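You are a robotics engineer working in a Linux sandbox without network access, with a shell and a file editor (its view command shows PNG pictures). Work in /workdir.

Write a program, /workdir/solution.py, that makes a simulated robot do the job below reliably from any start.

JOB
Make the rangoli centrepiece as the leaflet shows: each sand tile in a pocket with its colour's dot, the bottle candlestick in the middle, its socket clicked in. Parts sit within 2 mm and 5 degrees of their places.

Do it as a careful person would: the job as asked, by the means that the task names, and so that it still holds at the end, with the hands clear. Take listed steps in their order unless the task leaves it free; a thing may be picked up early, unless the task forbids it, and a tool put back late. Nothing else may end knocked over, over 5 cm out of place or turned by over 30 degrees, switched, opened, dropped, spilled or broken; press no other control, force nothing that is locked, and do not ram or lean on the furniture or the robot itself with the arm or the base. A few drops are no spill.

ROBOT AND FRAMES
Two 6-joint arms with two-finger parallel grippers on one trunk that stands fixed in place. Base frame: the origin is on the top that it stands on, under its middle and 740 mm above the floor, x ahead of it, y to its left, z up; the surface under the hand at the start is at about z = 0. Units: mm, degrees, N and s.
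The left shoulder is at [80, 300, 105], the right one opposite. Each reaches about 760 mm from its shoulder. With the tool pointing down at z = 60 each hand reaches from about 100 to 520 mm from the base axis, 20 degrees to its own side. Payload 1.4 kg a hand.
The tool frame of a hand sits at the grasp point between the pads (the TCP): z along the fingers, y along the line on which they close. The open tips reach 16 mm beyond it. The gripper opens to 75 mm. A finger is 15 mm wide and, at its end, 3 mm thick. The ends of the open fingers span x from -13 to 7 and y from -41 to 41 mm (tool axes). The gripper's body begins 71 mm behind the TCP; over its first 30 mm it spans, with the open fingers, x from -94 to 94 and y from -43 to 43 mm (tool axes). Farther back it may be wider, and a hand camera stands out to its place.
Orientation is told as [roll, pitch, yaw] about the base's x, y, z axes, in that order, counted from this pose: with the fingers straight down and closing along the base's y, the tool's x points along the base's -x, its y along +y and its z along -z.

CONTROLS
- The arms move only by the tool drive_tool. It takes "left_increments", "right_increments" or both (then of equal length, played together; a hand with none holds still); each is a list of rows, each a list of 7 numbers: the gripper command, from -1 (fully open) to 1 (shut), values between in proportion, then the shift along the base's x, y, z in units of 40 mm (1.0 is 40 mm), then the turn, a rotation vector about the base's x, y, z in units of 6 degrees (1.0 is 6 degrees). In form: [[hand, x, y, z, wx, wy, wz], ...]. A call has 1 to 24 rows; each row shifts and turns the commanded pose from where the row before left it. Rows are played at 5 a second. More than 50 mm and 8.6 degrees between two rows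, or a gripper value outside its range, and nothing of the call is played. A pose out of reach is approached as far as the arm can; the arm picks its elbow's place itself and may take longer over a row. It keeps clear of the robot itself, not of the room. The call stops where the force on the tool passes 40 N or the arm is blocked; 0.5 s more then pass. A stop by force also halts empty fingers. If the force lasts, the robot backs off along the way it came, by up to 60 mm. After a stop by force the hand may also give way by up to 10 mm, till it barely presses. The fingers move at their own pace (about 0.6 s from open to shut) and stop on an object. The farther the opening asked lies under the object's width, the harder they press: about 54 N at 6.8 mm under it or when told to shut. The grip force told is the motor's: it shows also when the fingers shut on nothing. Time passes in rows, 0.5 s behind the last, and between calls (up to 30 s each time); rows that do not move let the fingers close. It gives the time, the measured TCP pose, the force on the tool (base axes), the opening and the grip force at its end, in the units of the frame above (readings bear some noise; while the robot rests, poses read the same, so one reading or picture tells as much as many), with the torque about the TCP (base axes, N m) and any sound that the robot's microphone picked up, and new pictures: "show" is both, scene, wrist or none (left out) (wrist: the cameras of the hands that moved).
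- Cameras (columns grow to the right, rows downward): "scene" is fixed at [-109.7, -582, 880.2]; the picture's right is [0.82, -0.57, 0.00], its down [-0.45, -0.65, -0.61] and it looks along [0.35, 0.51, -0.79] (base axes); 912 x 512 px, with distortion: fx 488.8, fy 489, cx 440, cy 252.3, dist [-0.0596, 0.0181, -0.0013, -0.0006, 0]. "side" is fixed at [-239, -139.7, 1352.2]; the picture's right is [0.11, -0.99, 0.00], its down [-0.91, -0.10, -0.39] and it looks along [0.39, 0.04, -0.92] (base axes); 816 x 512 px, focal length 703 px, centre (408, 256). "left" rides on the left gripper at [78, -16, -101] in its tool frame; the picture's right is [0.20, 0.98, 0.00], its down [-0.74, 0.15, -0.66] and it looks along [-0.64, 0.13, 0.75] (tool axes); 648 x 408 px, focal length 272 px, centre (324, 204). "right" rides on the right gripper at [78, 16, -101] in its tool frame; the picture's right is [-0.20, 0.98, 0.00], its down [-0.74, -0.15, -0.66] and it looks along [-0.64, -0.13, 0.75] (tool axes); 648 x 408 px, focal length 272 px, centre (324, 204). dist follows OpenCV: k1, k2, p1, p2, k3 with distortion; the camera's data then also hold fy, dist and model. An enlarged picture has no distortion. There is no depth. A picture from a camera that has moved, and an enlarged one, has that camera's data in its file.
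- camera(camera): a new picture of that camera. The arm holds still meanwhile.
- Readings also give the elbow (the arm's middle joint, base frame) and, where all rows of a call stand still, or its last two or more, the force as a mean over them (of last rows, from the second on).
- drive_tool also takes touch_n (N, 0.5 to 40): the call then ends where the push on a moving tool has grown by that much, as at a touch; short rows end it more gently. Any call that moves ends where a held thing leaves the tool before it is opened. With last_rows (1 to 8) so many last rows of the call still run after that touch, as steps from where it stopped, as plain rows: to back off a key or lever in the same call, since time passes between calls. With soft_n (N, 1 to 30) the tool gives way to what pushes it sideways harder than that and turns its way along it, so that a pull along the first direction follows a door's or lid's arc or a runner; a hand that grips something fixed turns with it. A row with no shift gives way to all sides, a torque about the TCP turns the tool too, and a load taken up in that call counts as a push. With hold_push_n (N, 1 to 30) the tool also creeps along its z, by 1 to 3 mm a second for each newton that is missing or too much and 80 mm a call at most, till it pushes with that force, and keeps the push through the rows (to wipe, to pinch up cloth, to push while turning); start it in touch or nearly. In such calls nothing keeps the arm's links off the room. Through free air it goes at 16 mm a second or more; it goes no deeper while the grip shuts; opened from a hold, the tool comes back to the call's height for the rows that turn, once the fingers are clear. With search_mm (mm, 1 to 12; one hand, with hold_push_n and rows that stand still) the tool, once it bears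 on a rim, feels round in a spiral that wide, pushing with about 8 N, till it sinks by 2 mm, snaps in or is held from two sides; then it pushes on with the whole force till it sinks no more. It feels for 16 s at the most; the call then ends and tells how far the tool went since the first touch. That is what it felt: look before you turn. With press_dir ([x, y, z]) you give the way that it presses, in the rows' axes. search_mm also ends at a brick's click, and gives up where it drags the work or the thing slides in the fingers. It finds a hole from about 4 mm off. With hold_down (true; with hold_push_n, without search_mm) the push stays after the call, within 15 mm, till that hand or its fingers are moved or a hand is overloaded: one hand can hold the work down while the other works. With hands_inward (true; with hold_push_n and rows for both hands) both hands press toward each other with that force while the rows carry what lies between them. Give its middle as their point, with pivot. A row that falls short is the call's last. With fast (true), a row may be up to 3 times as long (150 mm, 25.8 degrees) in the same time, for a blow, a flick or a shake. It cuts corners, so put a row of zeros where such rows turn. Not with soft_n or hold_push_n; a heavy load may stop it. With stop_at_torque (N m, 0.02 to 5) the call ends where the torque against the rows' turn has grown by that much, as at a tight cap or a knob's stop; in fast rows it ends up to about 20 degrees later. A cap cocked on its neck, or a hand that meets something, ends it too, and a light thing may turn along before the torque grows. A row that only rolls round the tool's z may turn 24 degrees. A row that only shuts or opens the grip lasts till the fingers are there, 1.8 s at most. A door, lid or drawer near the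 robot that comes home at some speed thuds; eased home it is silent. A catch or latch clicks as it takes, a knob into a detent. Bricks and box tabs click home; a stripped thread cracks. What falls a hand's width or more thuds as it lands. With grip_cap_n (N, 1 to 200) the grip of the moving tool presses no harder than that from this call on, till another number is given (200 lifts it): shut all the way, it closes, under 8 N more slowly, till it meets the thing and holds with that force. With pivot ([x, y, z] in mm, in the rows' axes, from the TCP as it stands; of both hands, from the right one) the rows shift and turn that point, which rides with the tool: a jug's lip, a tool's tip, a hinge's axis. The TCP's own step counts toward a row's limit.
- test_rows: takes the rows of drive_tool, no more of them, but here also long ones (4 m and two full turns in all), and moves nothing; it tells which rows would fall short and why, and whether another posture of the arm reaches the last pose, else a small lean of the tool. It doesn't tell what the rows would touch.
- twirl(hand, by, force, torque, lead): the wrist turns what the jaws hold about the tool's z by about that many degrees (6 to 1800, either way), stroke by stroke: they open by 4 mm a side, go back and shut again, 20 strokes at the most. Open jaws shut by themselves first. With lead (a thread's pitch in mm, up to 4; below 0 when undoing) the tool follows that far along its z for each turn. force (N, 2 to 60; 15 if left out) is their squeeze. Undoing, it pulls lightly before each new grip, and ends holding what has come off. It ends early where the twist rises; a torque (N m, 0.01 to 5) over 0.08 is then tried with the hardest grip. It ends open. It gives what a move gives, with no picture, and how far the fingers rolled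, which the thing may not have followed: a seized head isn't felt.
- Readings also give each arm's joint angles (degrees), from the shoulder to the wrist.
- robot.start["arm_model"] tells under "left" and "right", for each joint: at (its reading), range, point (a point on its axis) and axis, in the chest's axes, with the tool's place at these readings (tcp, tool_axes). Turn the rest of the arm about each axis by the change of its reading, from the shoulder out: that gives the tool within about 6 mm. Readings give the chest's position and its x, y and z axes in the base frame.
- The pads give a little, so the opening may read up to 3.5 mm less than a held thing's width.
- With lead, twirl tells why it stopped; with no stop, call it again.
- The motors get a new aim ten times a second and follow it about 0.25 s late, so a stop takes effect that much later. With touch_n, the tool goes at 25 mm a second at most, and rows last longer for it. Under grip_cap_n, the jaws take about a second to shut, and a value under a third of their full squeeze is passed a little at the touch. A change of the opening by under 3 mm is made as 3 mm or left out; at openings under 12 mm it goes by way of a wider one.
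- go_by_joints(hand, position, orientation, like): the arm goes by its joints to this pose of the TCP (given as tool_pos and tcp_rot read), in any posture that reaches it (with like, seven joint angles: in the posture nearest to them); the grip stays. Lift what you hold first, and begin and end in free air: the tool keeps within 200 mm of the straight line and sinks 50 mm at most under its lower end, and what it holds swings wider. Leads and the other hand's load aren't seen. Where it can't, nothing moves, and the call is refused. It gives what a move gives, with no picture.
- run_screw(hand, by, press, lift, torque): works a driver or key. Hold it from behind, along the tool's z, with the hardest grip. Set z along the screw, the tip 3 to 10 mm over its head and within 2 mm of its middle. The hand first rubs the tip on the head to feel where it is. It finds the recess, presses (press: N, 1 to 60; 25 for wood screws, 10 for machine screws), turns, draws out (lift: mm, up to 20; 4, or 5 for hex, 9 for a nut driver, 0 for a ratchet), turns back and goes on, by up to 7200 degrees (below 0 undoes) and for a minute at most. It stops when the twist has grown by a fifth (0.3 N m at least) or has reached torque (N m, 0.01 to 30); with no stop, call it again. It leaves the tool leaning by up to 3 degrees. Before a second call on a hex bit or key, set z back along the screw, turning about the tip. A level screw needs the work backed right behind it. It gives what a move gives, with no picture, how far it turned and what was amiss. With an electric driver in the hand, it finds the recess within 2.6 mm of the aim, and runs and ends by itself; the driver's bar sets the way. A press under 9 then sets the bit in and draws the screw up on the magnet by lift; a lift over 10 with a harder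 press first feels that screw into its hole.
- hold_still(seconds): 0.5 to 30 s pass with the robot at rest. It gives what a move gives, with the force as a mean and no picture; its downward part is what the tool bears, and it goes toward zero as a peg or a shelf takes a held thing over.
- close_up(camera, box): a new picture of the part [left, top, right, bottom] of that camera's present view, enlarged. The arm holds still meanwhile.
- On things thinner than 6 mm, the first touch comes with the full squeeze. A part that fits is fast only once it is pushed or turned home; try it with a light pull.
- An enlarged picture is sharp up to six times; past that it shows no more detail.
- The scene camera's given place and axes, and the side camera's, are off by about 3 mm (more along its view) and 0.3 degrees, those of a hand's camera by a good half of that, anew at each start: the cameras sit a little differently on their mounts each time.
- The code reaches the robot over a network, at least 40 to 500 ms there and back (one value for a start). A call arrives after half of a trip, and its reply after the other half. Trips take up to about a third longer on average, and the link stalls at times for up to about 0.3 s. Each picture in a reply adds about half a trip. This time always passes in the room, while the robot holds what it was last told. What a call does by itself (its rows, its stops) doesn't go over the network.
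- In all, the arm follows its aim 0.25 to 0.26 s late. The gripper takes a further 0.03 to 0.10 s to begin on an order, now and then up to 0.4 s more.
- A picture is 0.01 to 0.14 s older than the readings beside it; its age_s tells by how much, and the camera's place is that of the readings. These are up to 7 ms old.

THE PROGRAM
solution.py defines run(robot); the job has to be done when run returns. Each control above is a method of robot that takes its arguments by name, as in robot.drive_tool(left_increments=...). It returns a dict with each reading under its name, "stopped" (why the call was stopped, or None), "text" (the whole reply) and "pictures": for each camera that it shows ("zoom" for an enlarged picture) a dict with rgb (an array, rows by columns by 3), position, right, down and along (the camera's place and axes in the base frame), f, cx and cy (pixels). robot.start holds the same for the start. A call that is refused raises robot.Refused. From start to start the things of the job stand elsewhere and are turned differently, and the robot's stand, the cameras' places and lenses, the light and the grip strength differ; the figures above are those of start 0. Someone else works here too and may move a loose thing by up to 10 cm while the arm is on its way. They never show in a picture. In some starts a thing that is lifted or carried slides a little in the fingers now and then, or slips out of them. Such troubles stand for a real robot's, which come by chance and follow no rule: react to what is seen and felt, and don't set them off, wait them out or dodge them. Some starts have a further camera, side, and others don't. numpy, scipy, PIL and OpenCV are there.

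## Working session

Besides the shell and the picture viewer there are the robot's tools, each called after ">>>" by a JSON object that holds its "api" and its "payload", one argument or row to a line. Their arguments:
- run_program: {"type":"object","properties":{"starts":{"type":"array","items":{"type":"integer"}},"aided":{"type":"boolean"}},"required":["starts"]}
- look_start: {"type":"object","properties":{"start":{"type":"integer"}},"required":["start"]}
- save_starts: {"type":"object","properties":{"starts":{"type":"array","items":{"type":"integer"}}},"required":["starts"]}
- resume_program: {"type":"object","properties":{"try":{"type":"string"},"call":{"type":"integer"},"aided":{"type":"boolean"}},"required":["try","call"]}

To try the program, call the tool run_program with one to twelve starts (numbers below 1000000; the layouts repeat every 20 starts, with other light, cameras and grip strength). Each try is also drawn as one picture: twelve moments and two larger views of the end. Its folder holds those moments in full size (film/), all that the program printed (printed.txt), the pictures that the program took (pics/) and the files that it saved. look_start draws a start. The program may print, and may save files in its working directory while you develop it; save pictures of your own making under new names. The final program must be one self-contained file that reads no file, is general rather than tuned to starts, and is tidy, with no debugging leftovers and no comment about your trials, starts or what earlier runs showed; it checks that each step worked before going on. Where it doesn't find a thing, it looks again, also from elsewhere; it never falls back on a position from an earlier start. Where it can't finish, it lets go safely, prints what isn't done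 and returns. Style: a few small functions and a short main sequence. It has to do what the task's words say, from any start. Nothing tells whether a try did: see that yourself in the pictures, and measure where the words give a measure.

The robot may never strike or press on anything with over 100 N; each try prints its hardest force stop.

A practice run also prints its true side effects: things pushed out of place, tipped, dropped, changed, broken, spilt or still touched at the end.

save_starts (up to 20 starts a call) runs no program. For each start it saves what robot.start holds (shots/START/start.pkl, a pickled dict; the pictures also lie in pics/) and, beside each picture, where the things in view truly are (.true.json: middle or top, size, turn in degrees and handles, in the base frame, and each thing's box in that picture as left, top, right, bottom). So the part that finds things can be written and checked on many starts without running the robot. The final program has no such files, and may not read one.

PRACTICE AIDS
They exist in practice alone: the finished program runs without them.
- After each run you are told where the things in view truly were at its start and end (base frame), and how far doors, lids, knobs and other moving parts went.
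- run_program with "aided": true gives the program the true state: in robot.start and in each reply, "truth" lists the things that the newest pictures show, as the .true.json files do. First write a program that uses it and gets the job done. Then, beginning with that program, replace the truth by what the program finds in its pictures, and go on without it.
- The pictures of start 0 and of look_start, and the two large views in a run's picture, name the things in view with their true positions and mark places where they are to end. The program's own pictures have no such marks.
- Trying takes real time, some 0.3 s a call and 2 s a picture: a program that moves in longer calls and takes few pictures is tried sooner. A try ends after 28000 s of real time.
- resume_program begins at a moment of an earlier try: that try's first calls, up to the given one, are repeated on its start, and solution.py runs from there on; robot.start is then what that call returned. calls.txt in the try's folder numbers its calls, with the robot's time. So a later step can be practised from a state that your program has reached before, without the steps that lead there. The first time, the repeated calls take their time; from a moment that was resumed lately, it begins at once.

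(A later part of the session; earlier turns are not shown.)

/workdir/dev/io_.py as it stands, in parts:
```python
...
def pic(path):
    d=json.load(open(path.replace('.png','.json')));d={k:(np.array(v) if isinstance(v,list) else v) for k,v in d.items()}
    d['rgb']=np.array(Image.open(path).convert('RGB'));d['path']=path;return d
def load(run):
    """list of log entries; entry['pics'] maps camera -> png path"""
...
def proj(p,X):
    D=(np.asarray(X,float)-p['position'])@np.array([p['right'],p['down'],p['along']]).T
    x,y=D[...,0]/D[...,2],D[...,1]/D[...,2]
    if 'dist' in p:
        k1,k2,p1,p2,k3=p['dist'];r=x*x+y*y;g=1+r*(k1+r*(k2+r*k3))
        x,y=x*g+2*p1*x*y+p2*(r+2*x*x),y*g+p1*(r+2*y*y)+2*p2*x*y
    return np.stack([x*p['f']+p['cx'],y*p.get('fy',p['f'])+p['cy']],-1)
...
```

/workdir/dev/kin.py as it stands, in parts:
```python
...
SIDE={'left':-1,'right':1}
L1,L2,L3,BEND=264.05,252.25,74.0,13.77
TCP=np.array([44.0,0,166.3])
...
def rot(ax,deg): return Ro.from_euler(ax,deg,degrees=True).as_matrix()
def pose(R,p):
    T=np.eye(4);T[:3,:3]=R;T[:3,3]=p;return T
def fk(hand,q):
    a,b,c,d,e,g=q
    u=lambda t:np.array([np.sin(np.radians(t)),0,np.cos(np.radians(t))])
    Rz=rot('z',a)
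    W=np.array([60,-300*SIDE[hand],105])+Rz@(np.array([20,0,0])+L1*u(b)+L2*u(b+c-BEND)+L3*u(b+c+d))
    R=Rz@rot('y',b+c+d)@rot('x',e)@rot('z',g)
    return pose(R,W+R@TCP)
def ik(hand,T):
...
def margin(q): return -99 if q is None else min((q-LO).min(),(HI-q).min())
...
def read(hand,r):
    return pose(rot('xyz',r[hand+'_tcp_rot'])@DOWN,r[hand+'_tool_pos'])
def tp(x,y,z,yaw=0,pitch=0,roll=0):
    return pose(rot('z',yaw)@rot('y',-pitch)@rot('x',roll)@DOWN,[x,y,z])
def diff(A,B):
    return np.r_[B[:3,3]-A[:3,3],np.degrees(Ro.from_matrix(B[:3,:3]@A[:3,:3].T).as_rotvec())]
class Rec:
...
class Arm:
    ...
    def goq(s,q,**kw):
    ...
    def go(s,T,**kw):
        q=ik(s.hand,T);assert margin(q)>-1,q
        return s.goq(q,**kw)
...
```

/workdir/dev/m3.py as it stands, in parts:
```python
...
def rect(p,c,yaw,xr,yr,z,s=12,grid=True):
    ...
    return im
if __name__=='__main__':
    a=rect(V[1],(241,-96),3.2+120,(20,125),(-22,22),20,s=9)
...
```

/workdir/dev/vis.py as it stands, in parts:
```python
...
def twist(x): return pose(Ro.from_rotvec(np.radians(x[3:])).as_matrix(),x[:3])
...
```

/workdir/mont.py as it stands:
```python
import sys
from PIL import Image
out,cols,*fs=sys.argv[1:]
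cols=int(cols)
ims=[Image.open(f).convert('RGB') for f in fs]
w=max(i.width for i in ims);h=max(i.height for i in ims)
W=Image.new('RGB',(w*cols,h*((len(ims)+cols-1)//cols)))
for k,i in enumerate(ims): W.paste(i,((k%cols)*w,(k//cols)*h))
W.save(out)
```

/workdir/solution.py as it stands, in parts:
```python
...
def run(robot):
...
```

```bash
cd /workdir; cat > dev/c2.py <<'E'
from vis import *
import pickle
np.set_printoptions(precision=2,suppress=True,linewidth=200)
O=[o for o in pickle.load(open('cal005.pkl','rb')) if o['T'] is not None and o['k']>=14]
def lever(h,q):
    a,b,c,d,e,g=q;s=lambda t:np.sin(np.radians(t))
    T=fk(h,q);com=T[:3,3]+T[:3,:3]@[-35,0,-110];Rz=rot('z',a)
    x=(Rz.T@(com-[60,-300*SIDE[h],105]))
    xe=20+L1*s(b);xw=xe+L2*s(b+c-BEND)
    ax=Rz@rot('y',b+c+d)@[1,0,0];W=T[:3,3]-T[:3,:3]@TCP
    return np.array([0,(x[0]-20+1.2*(xw-20)+1.3*(xe-20))/1000,(x[0]-xe+1.2*(xw-xe))/1000,(x[0]-xw)/200,np.cross(com-W,[0,0,-1])@ax/200,0])
for h in('left','right'):
    D=[o for o in O if o['h']==h];prev=None
    for o in D:
        o['qq']=ik(h,o['T']);o['tau']=lever(h,o['qq'])
        rows=np.array(o['kw'][h+'_increments']);last=rows[np.abs(rows[:,1:]).sum(1)>0]
        if len(last):
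            l=last[-1];Tp=pose(Ro.from_rotvec(-np.radians(l[4:]*6)).as_matrix()@o['T'][:3,:3],o['T'][:3,3]-l[1:4]*40);qp=ik(h,Tp)
            o['dir']=np.tanh((o['qq']-qp)/0.1) if qp is not None else np.zeros(6)
        else: o['dir']=np.zeros(6)
    groups={'off':6,'cam':6,'slate':3,'comp':6,'sgn':6,'dir':6,'scale':6,'base':6,'sin':12}
    for use in(['off','cam','slate'],['off','cam','slate','comp'],['off','cam','slate','comp','sgn'],['off','cam','slate','comp','dir'],['off','cam','slate','comp','sgn','dir'],['off','cam','slate','comp','scale'],['off','cam','slate','comp','base'],['off','cam','slate','comp','sgn','dir','scale','base']):
        def un(v):
            P={k:np.zeros(n) for k,n in groups.items()};i=0
            for k in use: P[k]=v[i:i+groups[k]];i+=groups[k]
            return P
        def res(v,raw=False):
            P=un(v);r=[];s=P['slate']
            S=pose(np.eye(3),[241+s[0],-96+s[1],0])@pose(rot('z',s[2]),[0,0,0])@pose(np.eye(3),[-241,96,0])
            Bp=pose(np.eye(3),[60,-300*SIDE[h],0])
            for o in D:
                q=o['qq']+P['off']+P['comp']*o['tau']+P['sgn']*np.tanh(o['tau']*30)+P['dir']*o['dir']+P['scale']*o['qq']/100
                T=Bp@twist(P['base'])@np.linalg.inv(Bp)@fk(h,q);M=np.linalg.inv(o['T'])@o['C']
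                C=T@M@twist(P['cam']);Ct=S@o['Ct']
                r.append(diff(C@np.linalg.inv(M),Ct@np.linalg.inv(M)))
            r=np.array(r)
            return r if raw else np.r_[(r*[1,1,1,4,4,4]).ravel(),v*0.1,P['cam']*[.2,.2,.2,2,2,2],P['slate']*[.5,.5,1]]
        s=least_squares(res,np.zeros(sum(groups[k] for k in use)),loss='soft_l1');P=un(s.x)
        print(h,'rms',res(s.x,True).std(0),{k:P[k].round(2).tolist() for k in use})
E
cd dev; time python3 c2.py
```

```text
left rms [1.44 0.83 1.07 0.16 0.12 0.18] {'off': [1.04, 0.8, 0.32, 1.29, 0.17, -2.47], 'cam': [-1.56, -1.26, -3.4, -0.15, -0.09, -0.02], 'slate': [0.06, -0.85, 0.56]}
left rms [1.31 0.68 0.95 0.11 0.06 0.18] {'off': [1.06, -0.01, -0.87, 1.43, 0.2, -2.52], 'cam': [-1.36, -2.25, -2.29, -0.1, -0.1, -0.02], 'slate': [-0.35, -0.01, 0.64], 'comp': [-0.0, 0.57, 2.18, 1.11, 1.53, 0.0]}
left rms [1.29 0.68 0.96 0.1  0.05 0.18] {'off': [1.06, 0.0, -0.51, 1.42, 0.21, -2.52], 'cam': [-1.37, -2.21, -2.43, -0.09, -0.09, -0.02], 'slate': [-0.34, -0.02, 0.63], 'comp': [0.0, 0.57, 2.46, 0.64, 1.11, 0.0], 'sgn': [0.0, 0.0, -0.51, 0.09, 0.05, 0.0]}
left rms [1.13 0.4  0.86 0.12 0.06 0.17] {'off': [1.02, 0.16, -1.77, 1.47, 0.18, -2.6], 'cam': [-1.35, -2.19, -2.37, -0.1, -0.1, -0.03], 'slate': [-0.02, -0.73, 0.68], 'comp': [-0.0, 0.57, 3.4, 0.91, 1.29, 0.0], 'dir': [-0.12, -0.08, -0.0, 0.01, -0.05, -0.01]}
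left rms [1.1  0.4  0.86 0.11 0.06 0.17] {'off': [1.01, 0.09, -0.98, 1.46, 0.18, -2.6], 'cam': [-1.32, -2.17, -2.49, -0.08, -0.09, -0.03], 'slate': [-0.01, -0.75, 0.67], 'comp': [-0.0, 0.58, 3.75, 0.32, 1.04, 0.0], 'sgn': [-0.0, 0.09, -0.98, 0.11, 0.03, 0.0], 'dir': [-0.12, -0.08, 0.0, 0.0, -0.06, -0.01]}
left rms [1.23 0.66 0.94 0.11 0.06 0.17] {'off': [0.84, 0.29, -1.85, 1.05, 0.25, -2.51], 'cam': [-1.32, -1.82, -2.5, -0.19, -0.07, -0.01], 'slate': [-0.25, -0.22, 0.62], 'comp': [0.0, 0.25, 4.15, 1.15, -1.73, 0.0], 'scale': [-0.36, 0.32, -0.12, 0.47, -1.6, -0.03]}
left rms [0.62 0.44 0.21 0.05 0.03 0.12] {'off': [0.31, 0.29, 0.52, 1.92, 1.1, -2.93], 'cam': [-0.86, -1.63, -3.43, -0.1, -0.03, 0.0], 'slate': [-0.22, -0.07, 0.48], 'comp': [-0.0, 0.39, -0.75, 1.17, 2.23, 0.0], 'base': [6.93, 1.84, -4.07, 0.17, -1.04, 0.31]}
left rms [0.37 0.24 0.16 0.03 0.03 0.06] {'off': [0.41, 0.16, -0.03, 1.84, 1.07, -2.9], 'cam': [-0.9, -1.73, -3.26, -0.13, -0.04, -0.0], 'slate': [-0.21, -0.08, 0.48], 'comp': [0.0, 0.32, 0.04, 0.92, -0.32, -0.0], 'sgn': [0.0, 0.16, -0.03, 0.05, 0.07, -0.0], 'dir': [-0.11, -0.02, -0.0, -0.01, -0.01, -0.03], 'scale': [0.35, 0.13, 0.05, 0.11, -0.74, -0.02], 'base': [6.44, 2.25, -3.67, 0.24, -0.94, 0.41]}
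right rms [0.83 0.65 0.48 0.14 0.15 0.14] {'off': [-0.42, -0.04, 0.3, -0.1, -1.0, -0.38], 'cam': [-0.18, 1.5, -1.23, 0.07, -0.03, -0.03], 'slate': [0.24, 0.14, 0.09]}
right rms [0.49 0.54 0.43 0.1  0.07 0.14] {'off': [-0.45, -0.57, -0.56, -0.03, -1.03, -0.3], 'cam': [-0.07, 1.03, -0.85, 0.1, -0.08, -0.07], 'slate': [-0.62, -0.68, -0.02], 'comp': [-0.0, 0.54, 1.65, 1.28, 1.31, 0.0]}
right rms [0.45 0.54 0.43 0.1  0.06 0.14] {'off': [-0.44, -0.6, -0.1, -0.08, -1.02, -0.3], 'cam': [-0.09, 1.1, -0.91, 0.11, -0.08, -0.07], 'slate': [-0.67, -0.74, -0.02], 'comp': [-0.0, 0.52, 1.05, 0.81, 0.38, 0.0], 'sgn': [0.0, 0.02, -0.1, 0.12, 0.09, 0.0]}
right rms [0.4  0.39 0.46 0.1  0.06 0.11] {'off': [-0.42, -0.43, -0.55, -0.11, -1.02, -0.31], 'cam': [-0.04, 1.25, -1.08, 0.1, -0.07, -0.06], 'slate': [-0.33, -0.36, -0.0], 'comp': [0.0, 0.42, 1.62, 1.2, 1.26, -0.0], 'dir': [-0.1, 0.0, -0.02, -0.01, -0.01, -0.01]}
right rms [0.38 0.38 0.45 0.1  0.05 0.11] {'off': [-0.42, -0.46, -0.1, -0.16, -1.01, -0.3], 'cam': [-0.05, 1.32, -1.15, 0.11, -0.07, -0.06], 'slate': [-0.38, -0.43, -0.0], 'comp': [-0.0, 0.43, 1.03, 0.8, 0.26, 0.0], 'sgn': [-0.0, 0.02, -0.1, 0.1, 0.09, 0.0], 'dir': [-0.1, 0.0, -0.01, -0.01, -0.02, -0.02]}
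right rms [0.5  0.52 0.43 0.1  0.07 0.13] {'off': [-0.39, -0.43, -0.5, 0.02, -1.02, -0.3], 'cam': [-0.1, 1.09, -0.89, 0.09, -0.08, -0.07], 'slate': [-0.55, -0.6, -0.01], 'comp': [0.0, 0.31, 1.82, 1.21, 1.11, 0.0], 'scale': [-0.11, 0.22, -0.15, -0.09, -0.11, -0.02]}
right rms [0.41 0.41 0.21 0.04 0.06 0.11] {'off': [-0.25, -0.12, -0.14, 0.06, -1.44, -0.2], 'cam': [-0.13, 0.93, -0.66, 0.11, -0.08, -0.06], 'slate': [-0.11, -0.01, -0.09], 'comp': [-0.0, 0.45, 0.95, 1.26, 2.41, 0.0], 'base': [2.95, 0.17, -0.29, 0.03, -0.7, -0.25]}
right rms [0.25 0.27 0.16 0.04 0.04 0.06] {'off': [-0.28, 0.05, 0.08, 0.18, -1.43, -0.2], 'cam': [-0.08, 1.06, -0.79, 0.08, -0.06, -0.05], 'slate': [-0.1, 0.0, -0.09], 'comp': [-0.0, 0.28, -0.01, 0.83, 0.32, 0.0], 'sgn': [-0.0, -0.01, 0.08, 0.09, 0.09, -0.0], 'dir': [-0.12, -0.02, -0.02, -0.0, -0.02, -0.02], 'scale': [0.2, 0.18, 0.13, -0.14, -0.49, -0.02], 'base': [2.76, -0.06, -0.66, 0.02, -0.7, -0.28]}
real	0m25.920s
user	0m27.978s
sys	0m0.089s
```

```bash
cd /workdir; cat > dev/m4.py <<'E'
from io_ import *
from vis import *
import pickle
from m3 import rect
O={(o['n'],o['h']):o for o in pickle.load(open('cal005.pkl','rb'))}
L=load('005')
def setpose(p,C):
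    p=dict(p);p['right'],p['down'],p['along']=C[:3,:3].T;p['position']=C[:3,3];return p
Ct=O[11,'left']['Ct']
z=[setpose(pic(L[n]['pics']['zoom']),Ct) for n in range(12,17)]
from scipy.ndimage import map_coordinates
def prof(p,ang,a,b):
    a=np.array(a,float);b=np.array(b,float);t=(b-a)/np.linalg.norm(b-a);n=np.array([-t[1],t[0]])
    if n@(a+b)/2-n@[a[0]>0 and (70 if ang%60==0 else 95),0]<0: n=-n
    s=np.arange(-2,4.5,0.1);P=a+np.linspace(.25,.75,30)[:,None,None]*(b-a)+s[None,:,None]*n
    X=np.concatenate([P,0*P[...,:1]],-1)@rot('z',3.2+ang).T+[241,-96,20];uv=proj(p,X)-.5
    if uv.min()<0 or uv[...,0].max()>647 or uv[...,1].max()>407: return
    v=map_coordinates(p['rgb'].mean(2),[uv[...,1],uv[...,0]],order=1).mean(0)
    g=np.gradient(v);k=s<1.8;w=(v>(v.max()+v[-1])/2)
    print(ang,a,b,'edge at',round(s[k][np.argmax(g[k])],2),'grad',g[k].max().round(1),'line',s[w].min().round(2),s[w].max().round(2))
PET=np.array([(-28,0),(-8,12),(6,15),(17,11),(28,0),(17,-11),(6,-15),(-8,-12)])+[70,0]
DIA=np.array([(-20,0),(0,12),(20,0),(0,-12)])+[95,0]
for p in z[:3]+z[4:]:
    for ang in range(0,360,30):
        P=PET if ang%60==0 else DIA
        for a,b in zip(P,np.roll(P,-1,0)): prof(p,ang,a,b)
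    print()
a=rect(z[4],(241,-96),3.2+60,(20,110),(-22,22),20,s=12)
Image.fromarray(a).save('../v/a.png')
E
cd dev; python3 m4.py | head -60; python3 - <<'E'
from io_ import *
L=load('005')
import subprocess
fs=[L[n]['pics']['zoom'] for n in (21,25,29,33,37,41)]
subprocess.run(['python3','../mont.py','../v/b.png','3']+fs)
E
```

```text
90 [75.  0.] [95. 12.] edge at 0.5 grad 13.0 line 2.5 3.4
90 [ 95. -12.] [75.  0.] edge at 0.5 grad 16.6 line 2.5 3.5
120 [42.  0.] [62. 12.] edge at 0.3 grad 10.2 line 2.4 3.5
120 [ 87. -11.] [ 76. -15.] edge at 0.9 grad 11.9 line 2.8 3.8
120 [ 76. -15.] [ 62. -12.] edge at 0.5 grad 16.1 line 2.6 3.6
120 [ 62. -12.] [42.  0.] edge at 0.5 grad 9.5 line 2.5 3.6

90 [75.  0.] [95. 12.] edge at 0.5 grad 12.0 line 2.5 3.4
90 [115.   0.] [ 95. -12.] edge at 0.4 grad 19.9 line 2.7 3.3
90 [ 95. -12.] [75.  0.] edge at 0.5 grad 16.2 line 2.7 3.5

120 [42.  0.] [62. 12.] edge at 0.3 grad 13.2 line 2.4 3.5
120 [62. 12.] [76. 15.] edge at 0.3 grad 14.1 line 2.4 3.5
180 [ 76. -15.] [ 62. -12.] edge at 0.7 grad 8.6 line 2.5 3.6
180 [ 62. -12.] [42.  0.] edge at 0.7 grad 7.8 line 2.5 3.6

60 [76. 15.] [87. 11.] edge at 0.8 grad 8.0 line 2.7 3.7
60 [87. 11.] [98.  0.] edge at 0.6 grad 8.9 line 2.7 3.5
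60 [98.  0.] [ 87. -11.] edge at 0.5 grad 12.1 line 2.8 3.6
60 [ 87. -11.] [ 76. -15.] edge at 0.6 grad 6.7 line 2.7 3.8
60 [ 76. -15.] [ 62. -12.] edge at 0.4 grad 7.7 line 2.5 3.6
```

View /workdir/v/b.png

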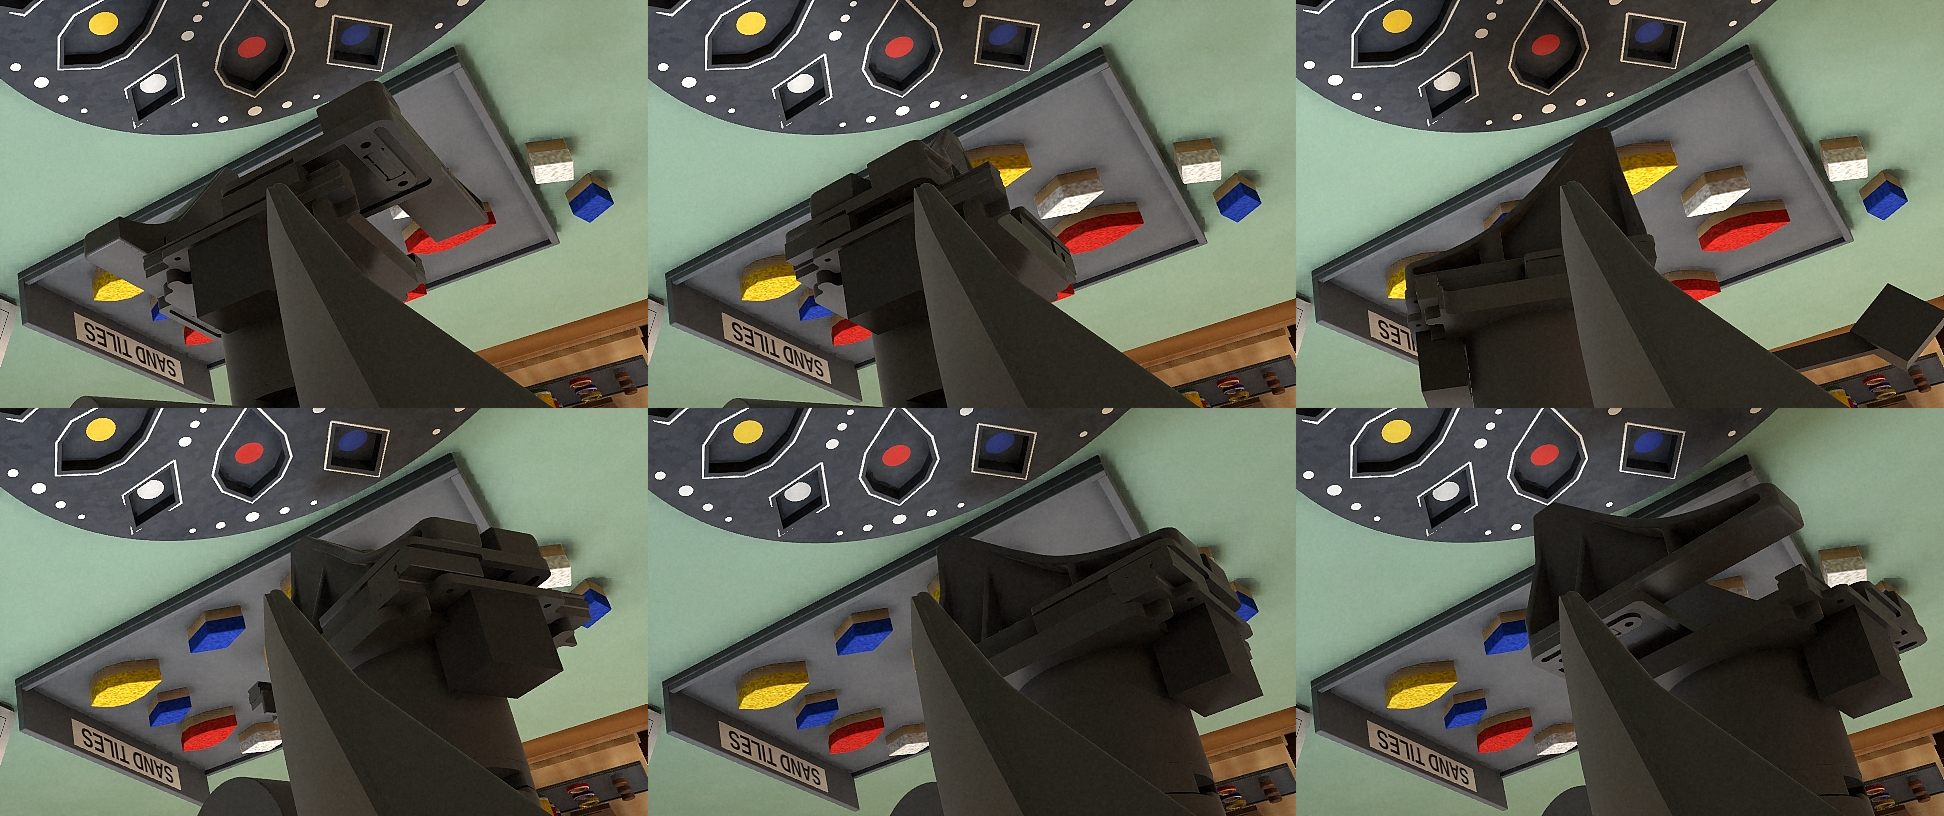

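```bash
cd /workdir; cat > solution.py <<'E'
import sys,os
sys.path.insert(0,'/workdir/dev')
import numpy as np
np.set_printoptions(precision=1,suppress=True,linewidth=200)
from kin import *
from io_ import proj
def run(robot):
    robot=Rec(robot)
    L,R=Arm(robot,'left'),Arm(robot,'right')
    def zoom(cam,p,X,k):
        u,v=proj(p,X);h,w=p['rgb'].shape[:2];w2,h2=w/k/2,h/k/2
        u=np.clip(u,w2,w-w2);v=np.clip(v,h2,h-h2)
        r=robot.close_up(camera=cam,box=[u-w2,v-h2,u+w2,v+h2]);print(robot.n,'zoom',cam,X)
    for A in (L,R):
        q=A.q;q[1]=-15;A.goq(q)
    L.goq([30,-45,110,70,0,0])
    sd=robot.start['pictures']['side'];sc=robot.start['pictures']['scene']
    # right hand shows its profile to the side camera (right arm is the better aligned one)
    y=-(np.array([300,-620,200])-sd['position']);y/=np.linalg.norm(y)
    z=np.array([.8,-.6,0]);z-=y*(z@y);z/=np.linalg.norm(z)
    for g,Rm in [(1,np.c_[np.cross(y,z),y,z]),(-1,np.c_[np.cross(y,z),y,z]),(-1,np.c_[-y,np.cross(z,-y),z]),(1,np.c_[-y,np.cross(z,-y),z])]:
        T=pose(Rm,[400,-560,330]);q=ik('right',T)
        if margin(q)<0: T=pose(Rm@rot('z',180),T[:3,3]);q=ik('right',T)
        print(q)
        if margin(q)<0: continue
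        R.grip=g;R.goq(q,still=5,show='wrist');zoom('side',sd,T[:3,3]-40*z,4)
    R.grip=-1
    R.goq([10,-30,110,60,0,0])
    # near, low views of the parts
    for T,pts in [(tp(220,-300,95,-60,0),[]),(tp(200,-290,70,-60,20),[[235,-385,25],[224,-480,12],[305,-490,40]]),(tp(170,-330,70,-50,15),[[235,-385,25],[305,-490,40]]),(tp(250,-180,150,-60,25),[[344,-362,130],[344,-362,50]])]:
        q=ik('right',T);print(q)
        if margin(q)<0: continue
        p=R.goq(q,still=2,show='wrist')['pictures']['right'];print(robot.n,'view')
        for X in pts: zoom('right',p,X,4)
    R.goq([10,-30,110,60,0,0]);R.goq([-40,-45,110,70,0,0])
    # left hand looks across with slate in view
    for T in [tp(240,-60,70,-90,0),tp(250,-120,60,-80,10),tp(260,-130,130,-60,20)]:
        p=L.go(T,still=2,show='wrist')['pictures']['left'];print(robot.n,'view')
        for X in [[235,-385,25],[305,-490,40],[344,-362,80]]: zoom('left',p,X,4)
E
```

```text
(no output)
```

>>> {"api": "run_program", "payload": {
  "starts": [0]
}}

```text
start 0: the program ran to its end; ended at 60 s after 39 calls; force stops 0; side effects: none; picture: runs/006_start0/film.png
truly, at the start (base frame, mm): rangoli slate middle [241.0, -96.0, 10.0], turned 93.0 degrees; red petal tile middle [257.0, 219.0, 15.0], turned -8.0 degrees; yellow petal tile middle [336.0, 154.0, 15.0], turned 28.0 degrees; red petal tile middle [441.0, 219.0, 15.0], turned 9.0 degrees; yellow petal tile middle [288.0, 96.0, 15.0], turned -10.0 degrees; red petal tile middle [320.0, 281.0, 15.0], turned -29.0 degrees; yellow petal tile middle [441.0, 103.0, 15.0], turned -8.0 degrees; blue diamond tile middle [362.0, 92.0, 15.0], turned 179.0 degrees; white diamond tile middle [189.0, 199.0, 9.0], turned 113.0 degrees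; blue diamond tile middle [441.0, 161.0, 15.0], turned 6.0 degrees; white diamond tile middle [257.0, 161.0, 15.0], turned 3.0 degrees; blue diamond tile middle [179.0, 269.0, 9.0], turned -105.0 degrees; white diamond tile middle [419.0, 271.0, 15.0], turned -8.0 degrees; striped stubby bottle middle [344.0, -362.0, 81.0], turned -106.0 degrees; orange neck ring middle [471.0, -424.0, 6.0], turned -1.0 degrees; drip dish middle [224.0, -480.0, 12.0], turned 138.0 degrees
truly, at the end (base frame, mm): rangoli slate middle [241.0, -96.0, 10.0], turned 93.0 degrees; red petal tile middle [257.0, 219.0, 15.0], turned -8.0 degrees; yellow petal tile middle [336.0, 154.0, 15.0], turned 28.0 degrees; red petal tile middle [441.0, 219.0, 15.0], turned 9.0 degrees; yellow petal tile middle [288.0, 96.0, 15.0], turned -10.0 degrees; red petal tile middle [320.0, 281.0, 15.0], turned -29.0 degrees; yellow petal tile middle [441.0, 103.0, 15.0], turned -8.0 degrees; blue diamond tile middle [362.0, 92.0, 15.0], turned 179.0 degrees; white diamond tile middle [189.0, 199.0, 9.0], turned 113.0 degrees; blue diamond tile middle [441.0, 161.0, 15.0], turned 6.0 degrees; white diamond tile middle [257.0, 161.0, 15.0], turned 3.0 degrees; blue diamond tile middle [179.0, 269.0, 9.0], turned -105.0 degrees; white diamond tile middle [419.0, 271.0, 15.0], turned -8.0 degrees; striped stubby bottle middle [344.0, -362.0, 81.0], turned -106.0 degrees; orange neck ring middle [471.0, -424.0, 6.0], turned -1.0 degrees; drip dish middle [224.0, -480.0, 12.0], turned 138.0 degrees
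[-47.3   3.8 140.5 -86.7 -10.4  93. ]
6 zoom side [ 372.2 -540.5  308.9]
[-47.3   3.8 140.5 -86.7 -10.4  93. ]
8 zoom side [ 372.2 -540.5  308.9]
[-38.3  -8.2 141.9 -75.7  -2.8  -1.8]
10 zoom side [ 372.2 -540.5  308.9]
[-38.3  -8.2 141.9 -75.7  -2.8  -1.8]
12 zoom side [ 372.2 -540.5  308.9]
[-11.8 -18.9 127.1  71.8   0.   48.2]
14 view
[ 10.1 -33.8 139.8  67.   18.8  68.9]
15 view
16 zoom right [235, -385, 25]
17 zoom right [224, -480, 12]
18 zoom right [305, -490, 40]
[-15.1 -41.3 142.6  66.3   8.5  34. ]
19 view
20 zoom right [235, -385, 25]
21 zoom right [305, -490, 40]
[ 39.9  -8.  105.8  86.9  24.6 100.9]
22 view
23 zoom right [344, -362, 130]
24 zoom right [344, -362, 50]
28 view
29 zoom left [235, -385, 25]
30 zoom left [305, -490, 40]
31 zoom left [344, -362, 80]
32 view
33 zoom left [235, -385, 25]
34 zoom left [305, -490, 40]
35 zoom left [344, -362, 80]
36 view
37 zoom left [235, -385, 25]
38 zoom left [305, -490, 40]
39 zoom left [344, -362, 80]
```

```bash
cd /workdir/dev; cat > m5.py <<'E'
from io_ import *
from vis import *
L=load('006')
def rectplane(p,O,ex,ey,xr,yr,s,step=10,gam=0.6):
    X,Y=np.meshgrid(np.arange(xr[0],xr[1],1/s),np.arange(yr[1],yr[0],-1/s))
    uv=proj(p,O+X[...,None]*ex+Y[...,None]*ey).astype(np.float32)-.5
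    im=(255*(cv2.remap(p['rgb'],uv[...,0],uv[...,1],cv2.INTER_CUBIC)/255.)**gam).astype(np.uint8)
    for x in range(xr[0],xr[1],step):
        for y in range(yr[0],yr[1],step):
            cv2.circle(im,(int((x-xr[0])*s),int((yr[1]-y)*s)),1+(x==0 or y==0),(255,0,255),-1)
            if x==xr[0]: cv2.putText(im,str(y),(3,int((yr[1]-y)*s)+4),0,0.4,(0,0,255),1)
        cv2.putText(im,str(x),(int((x-xr[0])*s)-8,12),0,0.4,(0,0,255),1)
    return im
if __name__=='__main__':
    out=[]
    for n,ax in((6,0),(10,1),(12,1)):
        T=read('right',L[n-1]['r']);p=pic(L[n]['pics']['zoom'])
        out.append(rectplane(p,T[:3,3],T[:3,ax],-T[:3,2],(-100,90) if ax==0 else (-70,70),(-30,130),4))
    Image.fromarray(np.hstack(out)).save('../v/a.png')
    import subprocess
    subprocess.run(['python3','../mont.py','../v/b.png','3']+[L[n]['pics']['zoom'] for n in (16,17,21,29,30,34)])
E
python3 m5.py
```

```text
(no output)
```

View /workdir/v/a.png

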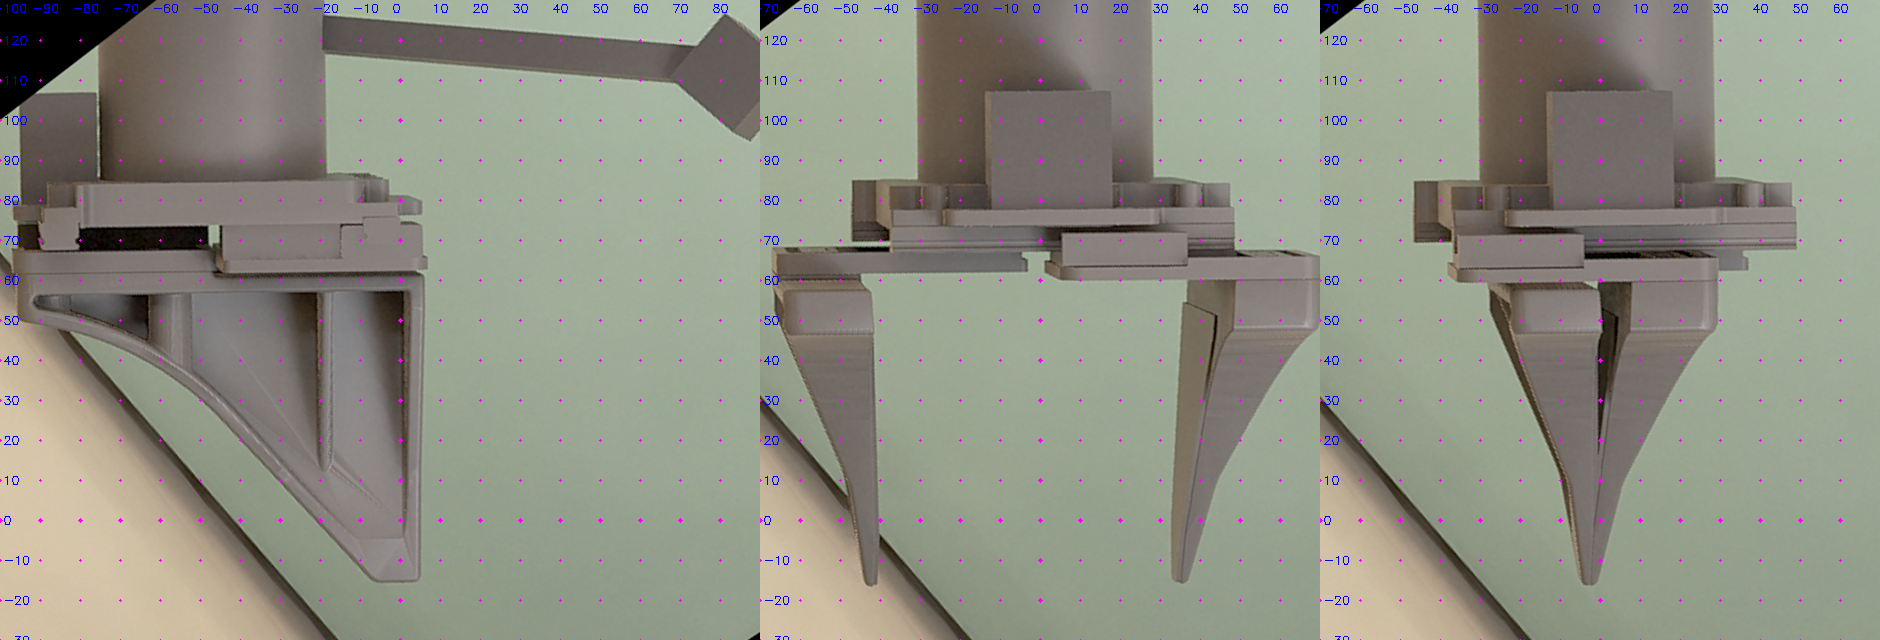

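View /workdir/v/b.png

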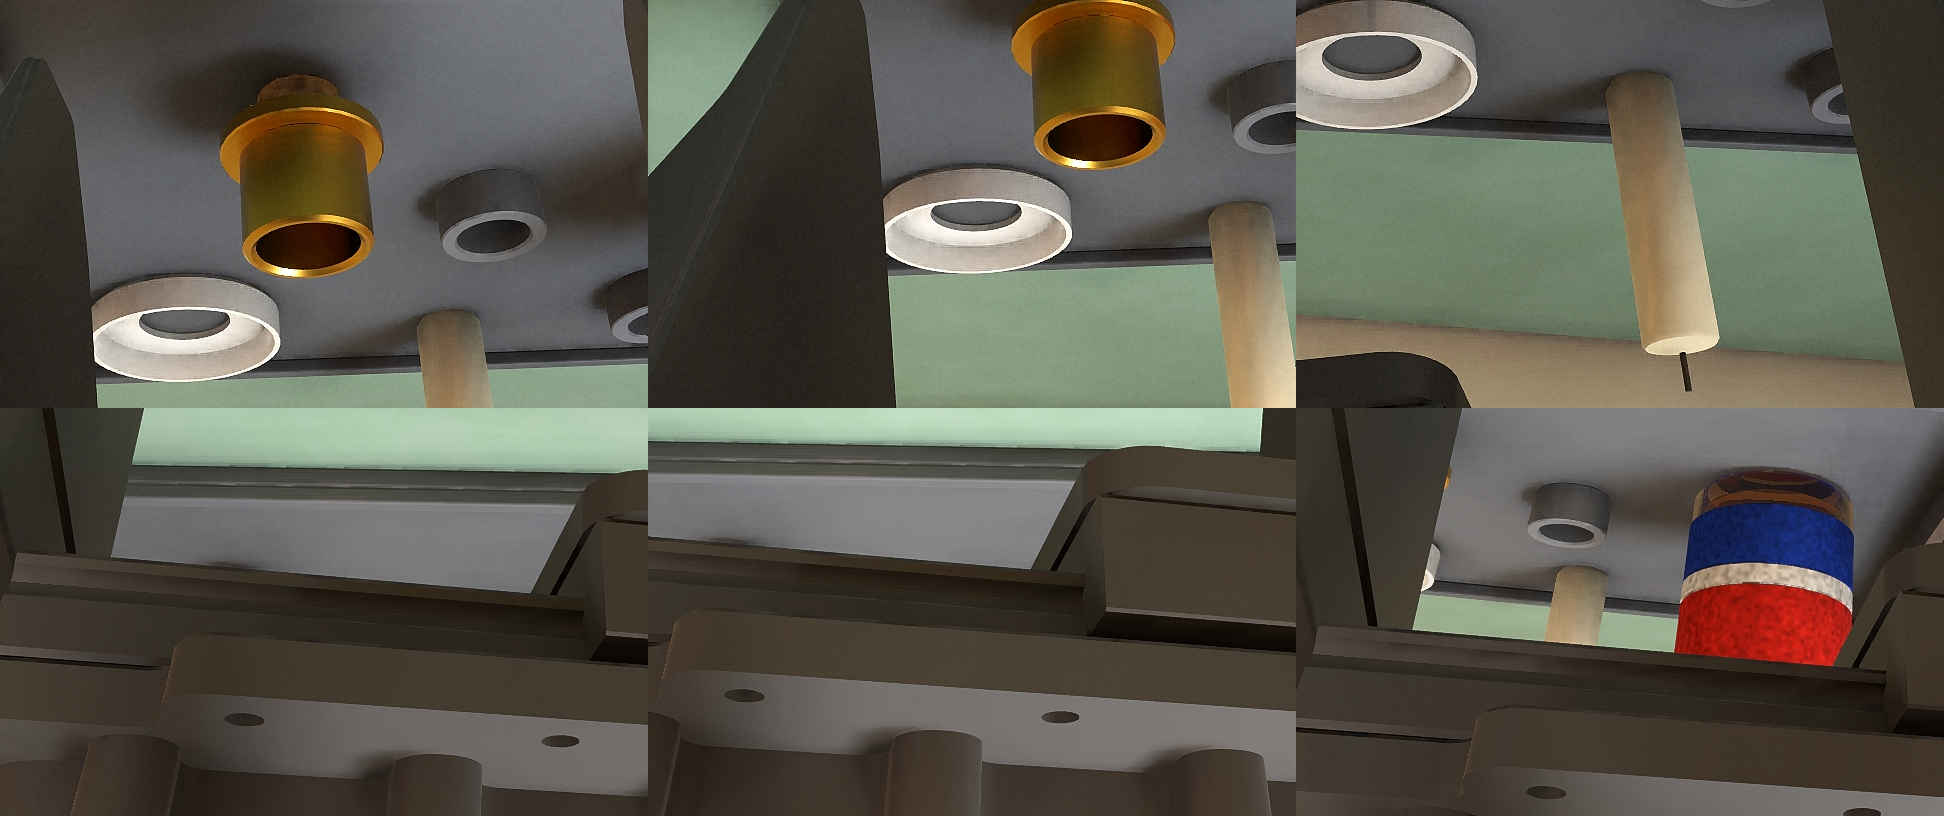

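```bash
cd /workdir; cat > solution.py <<'E'
import sys,os,time
sys.path.insert(0,'/workdir/dev')
import numpy as np
from kin import *
from io_ import proj
def run(robot):
    t0=time.time()
    robot=Rec(robot)
    L,R=Arm(robot,'left'),Arm(robot,'right')
    for A in (L,R):
        q=A.q;q[1]=-15;A.goq(q)
        A.goq([0,-55,115,80,0,0])
    sc=robot.camera(camera='scene')['pictures']['scene']
    for y in (-450,-60,330):
        uv=proj(sc,[[x,y+d,z] for x in (110,570) for d in (-220,220) for z in (0,30)])
        robot.close_up(camera='scene',box=[float(v) for v in (*np.maximum(uv.min(0),0),*np.minimum(uv.max(0),[912,512]))])
    for A in (L,R):
        s=SIDE[A.hand]
        for a,b,c in [(-35,-25,100),(-25,0,75),(10,0,75),(10,-25,100),(50,-25,100),(45,0,75)]:
            A.goq([a*s,b,c,85,0,0],still=1,show='wrist')
        A.goq([0,-55,115,80,0,0])
    print(time.time()-t0,time.strftime('%X'))
E
```

```text
(no output)
```

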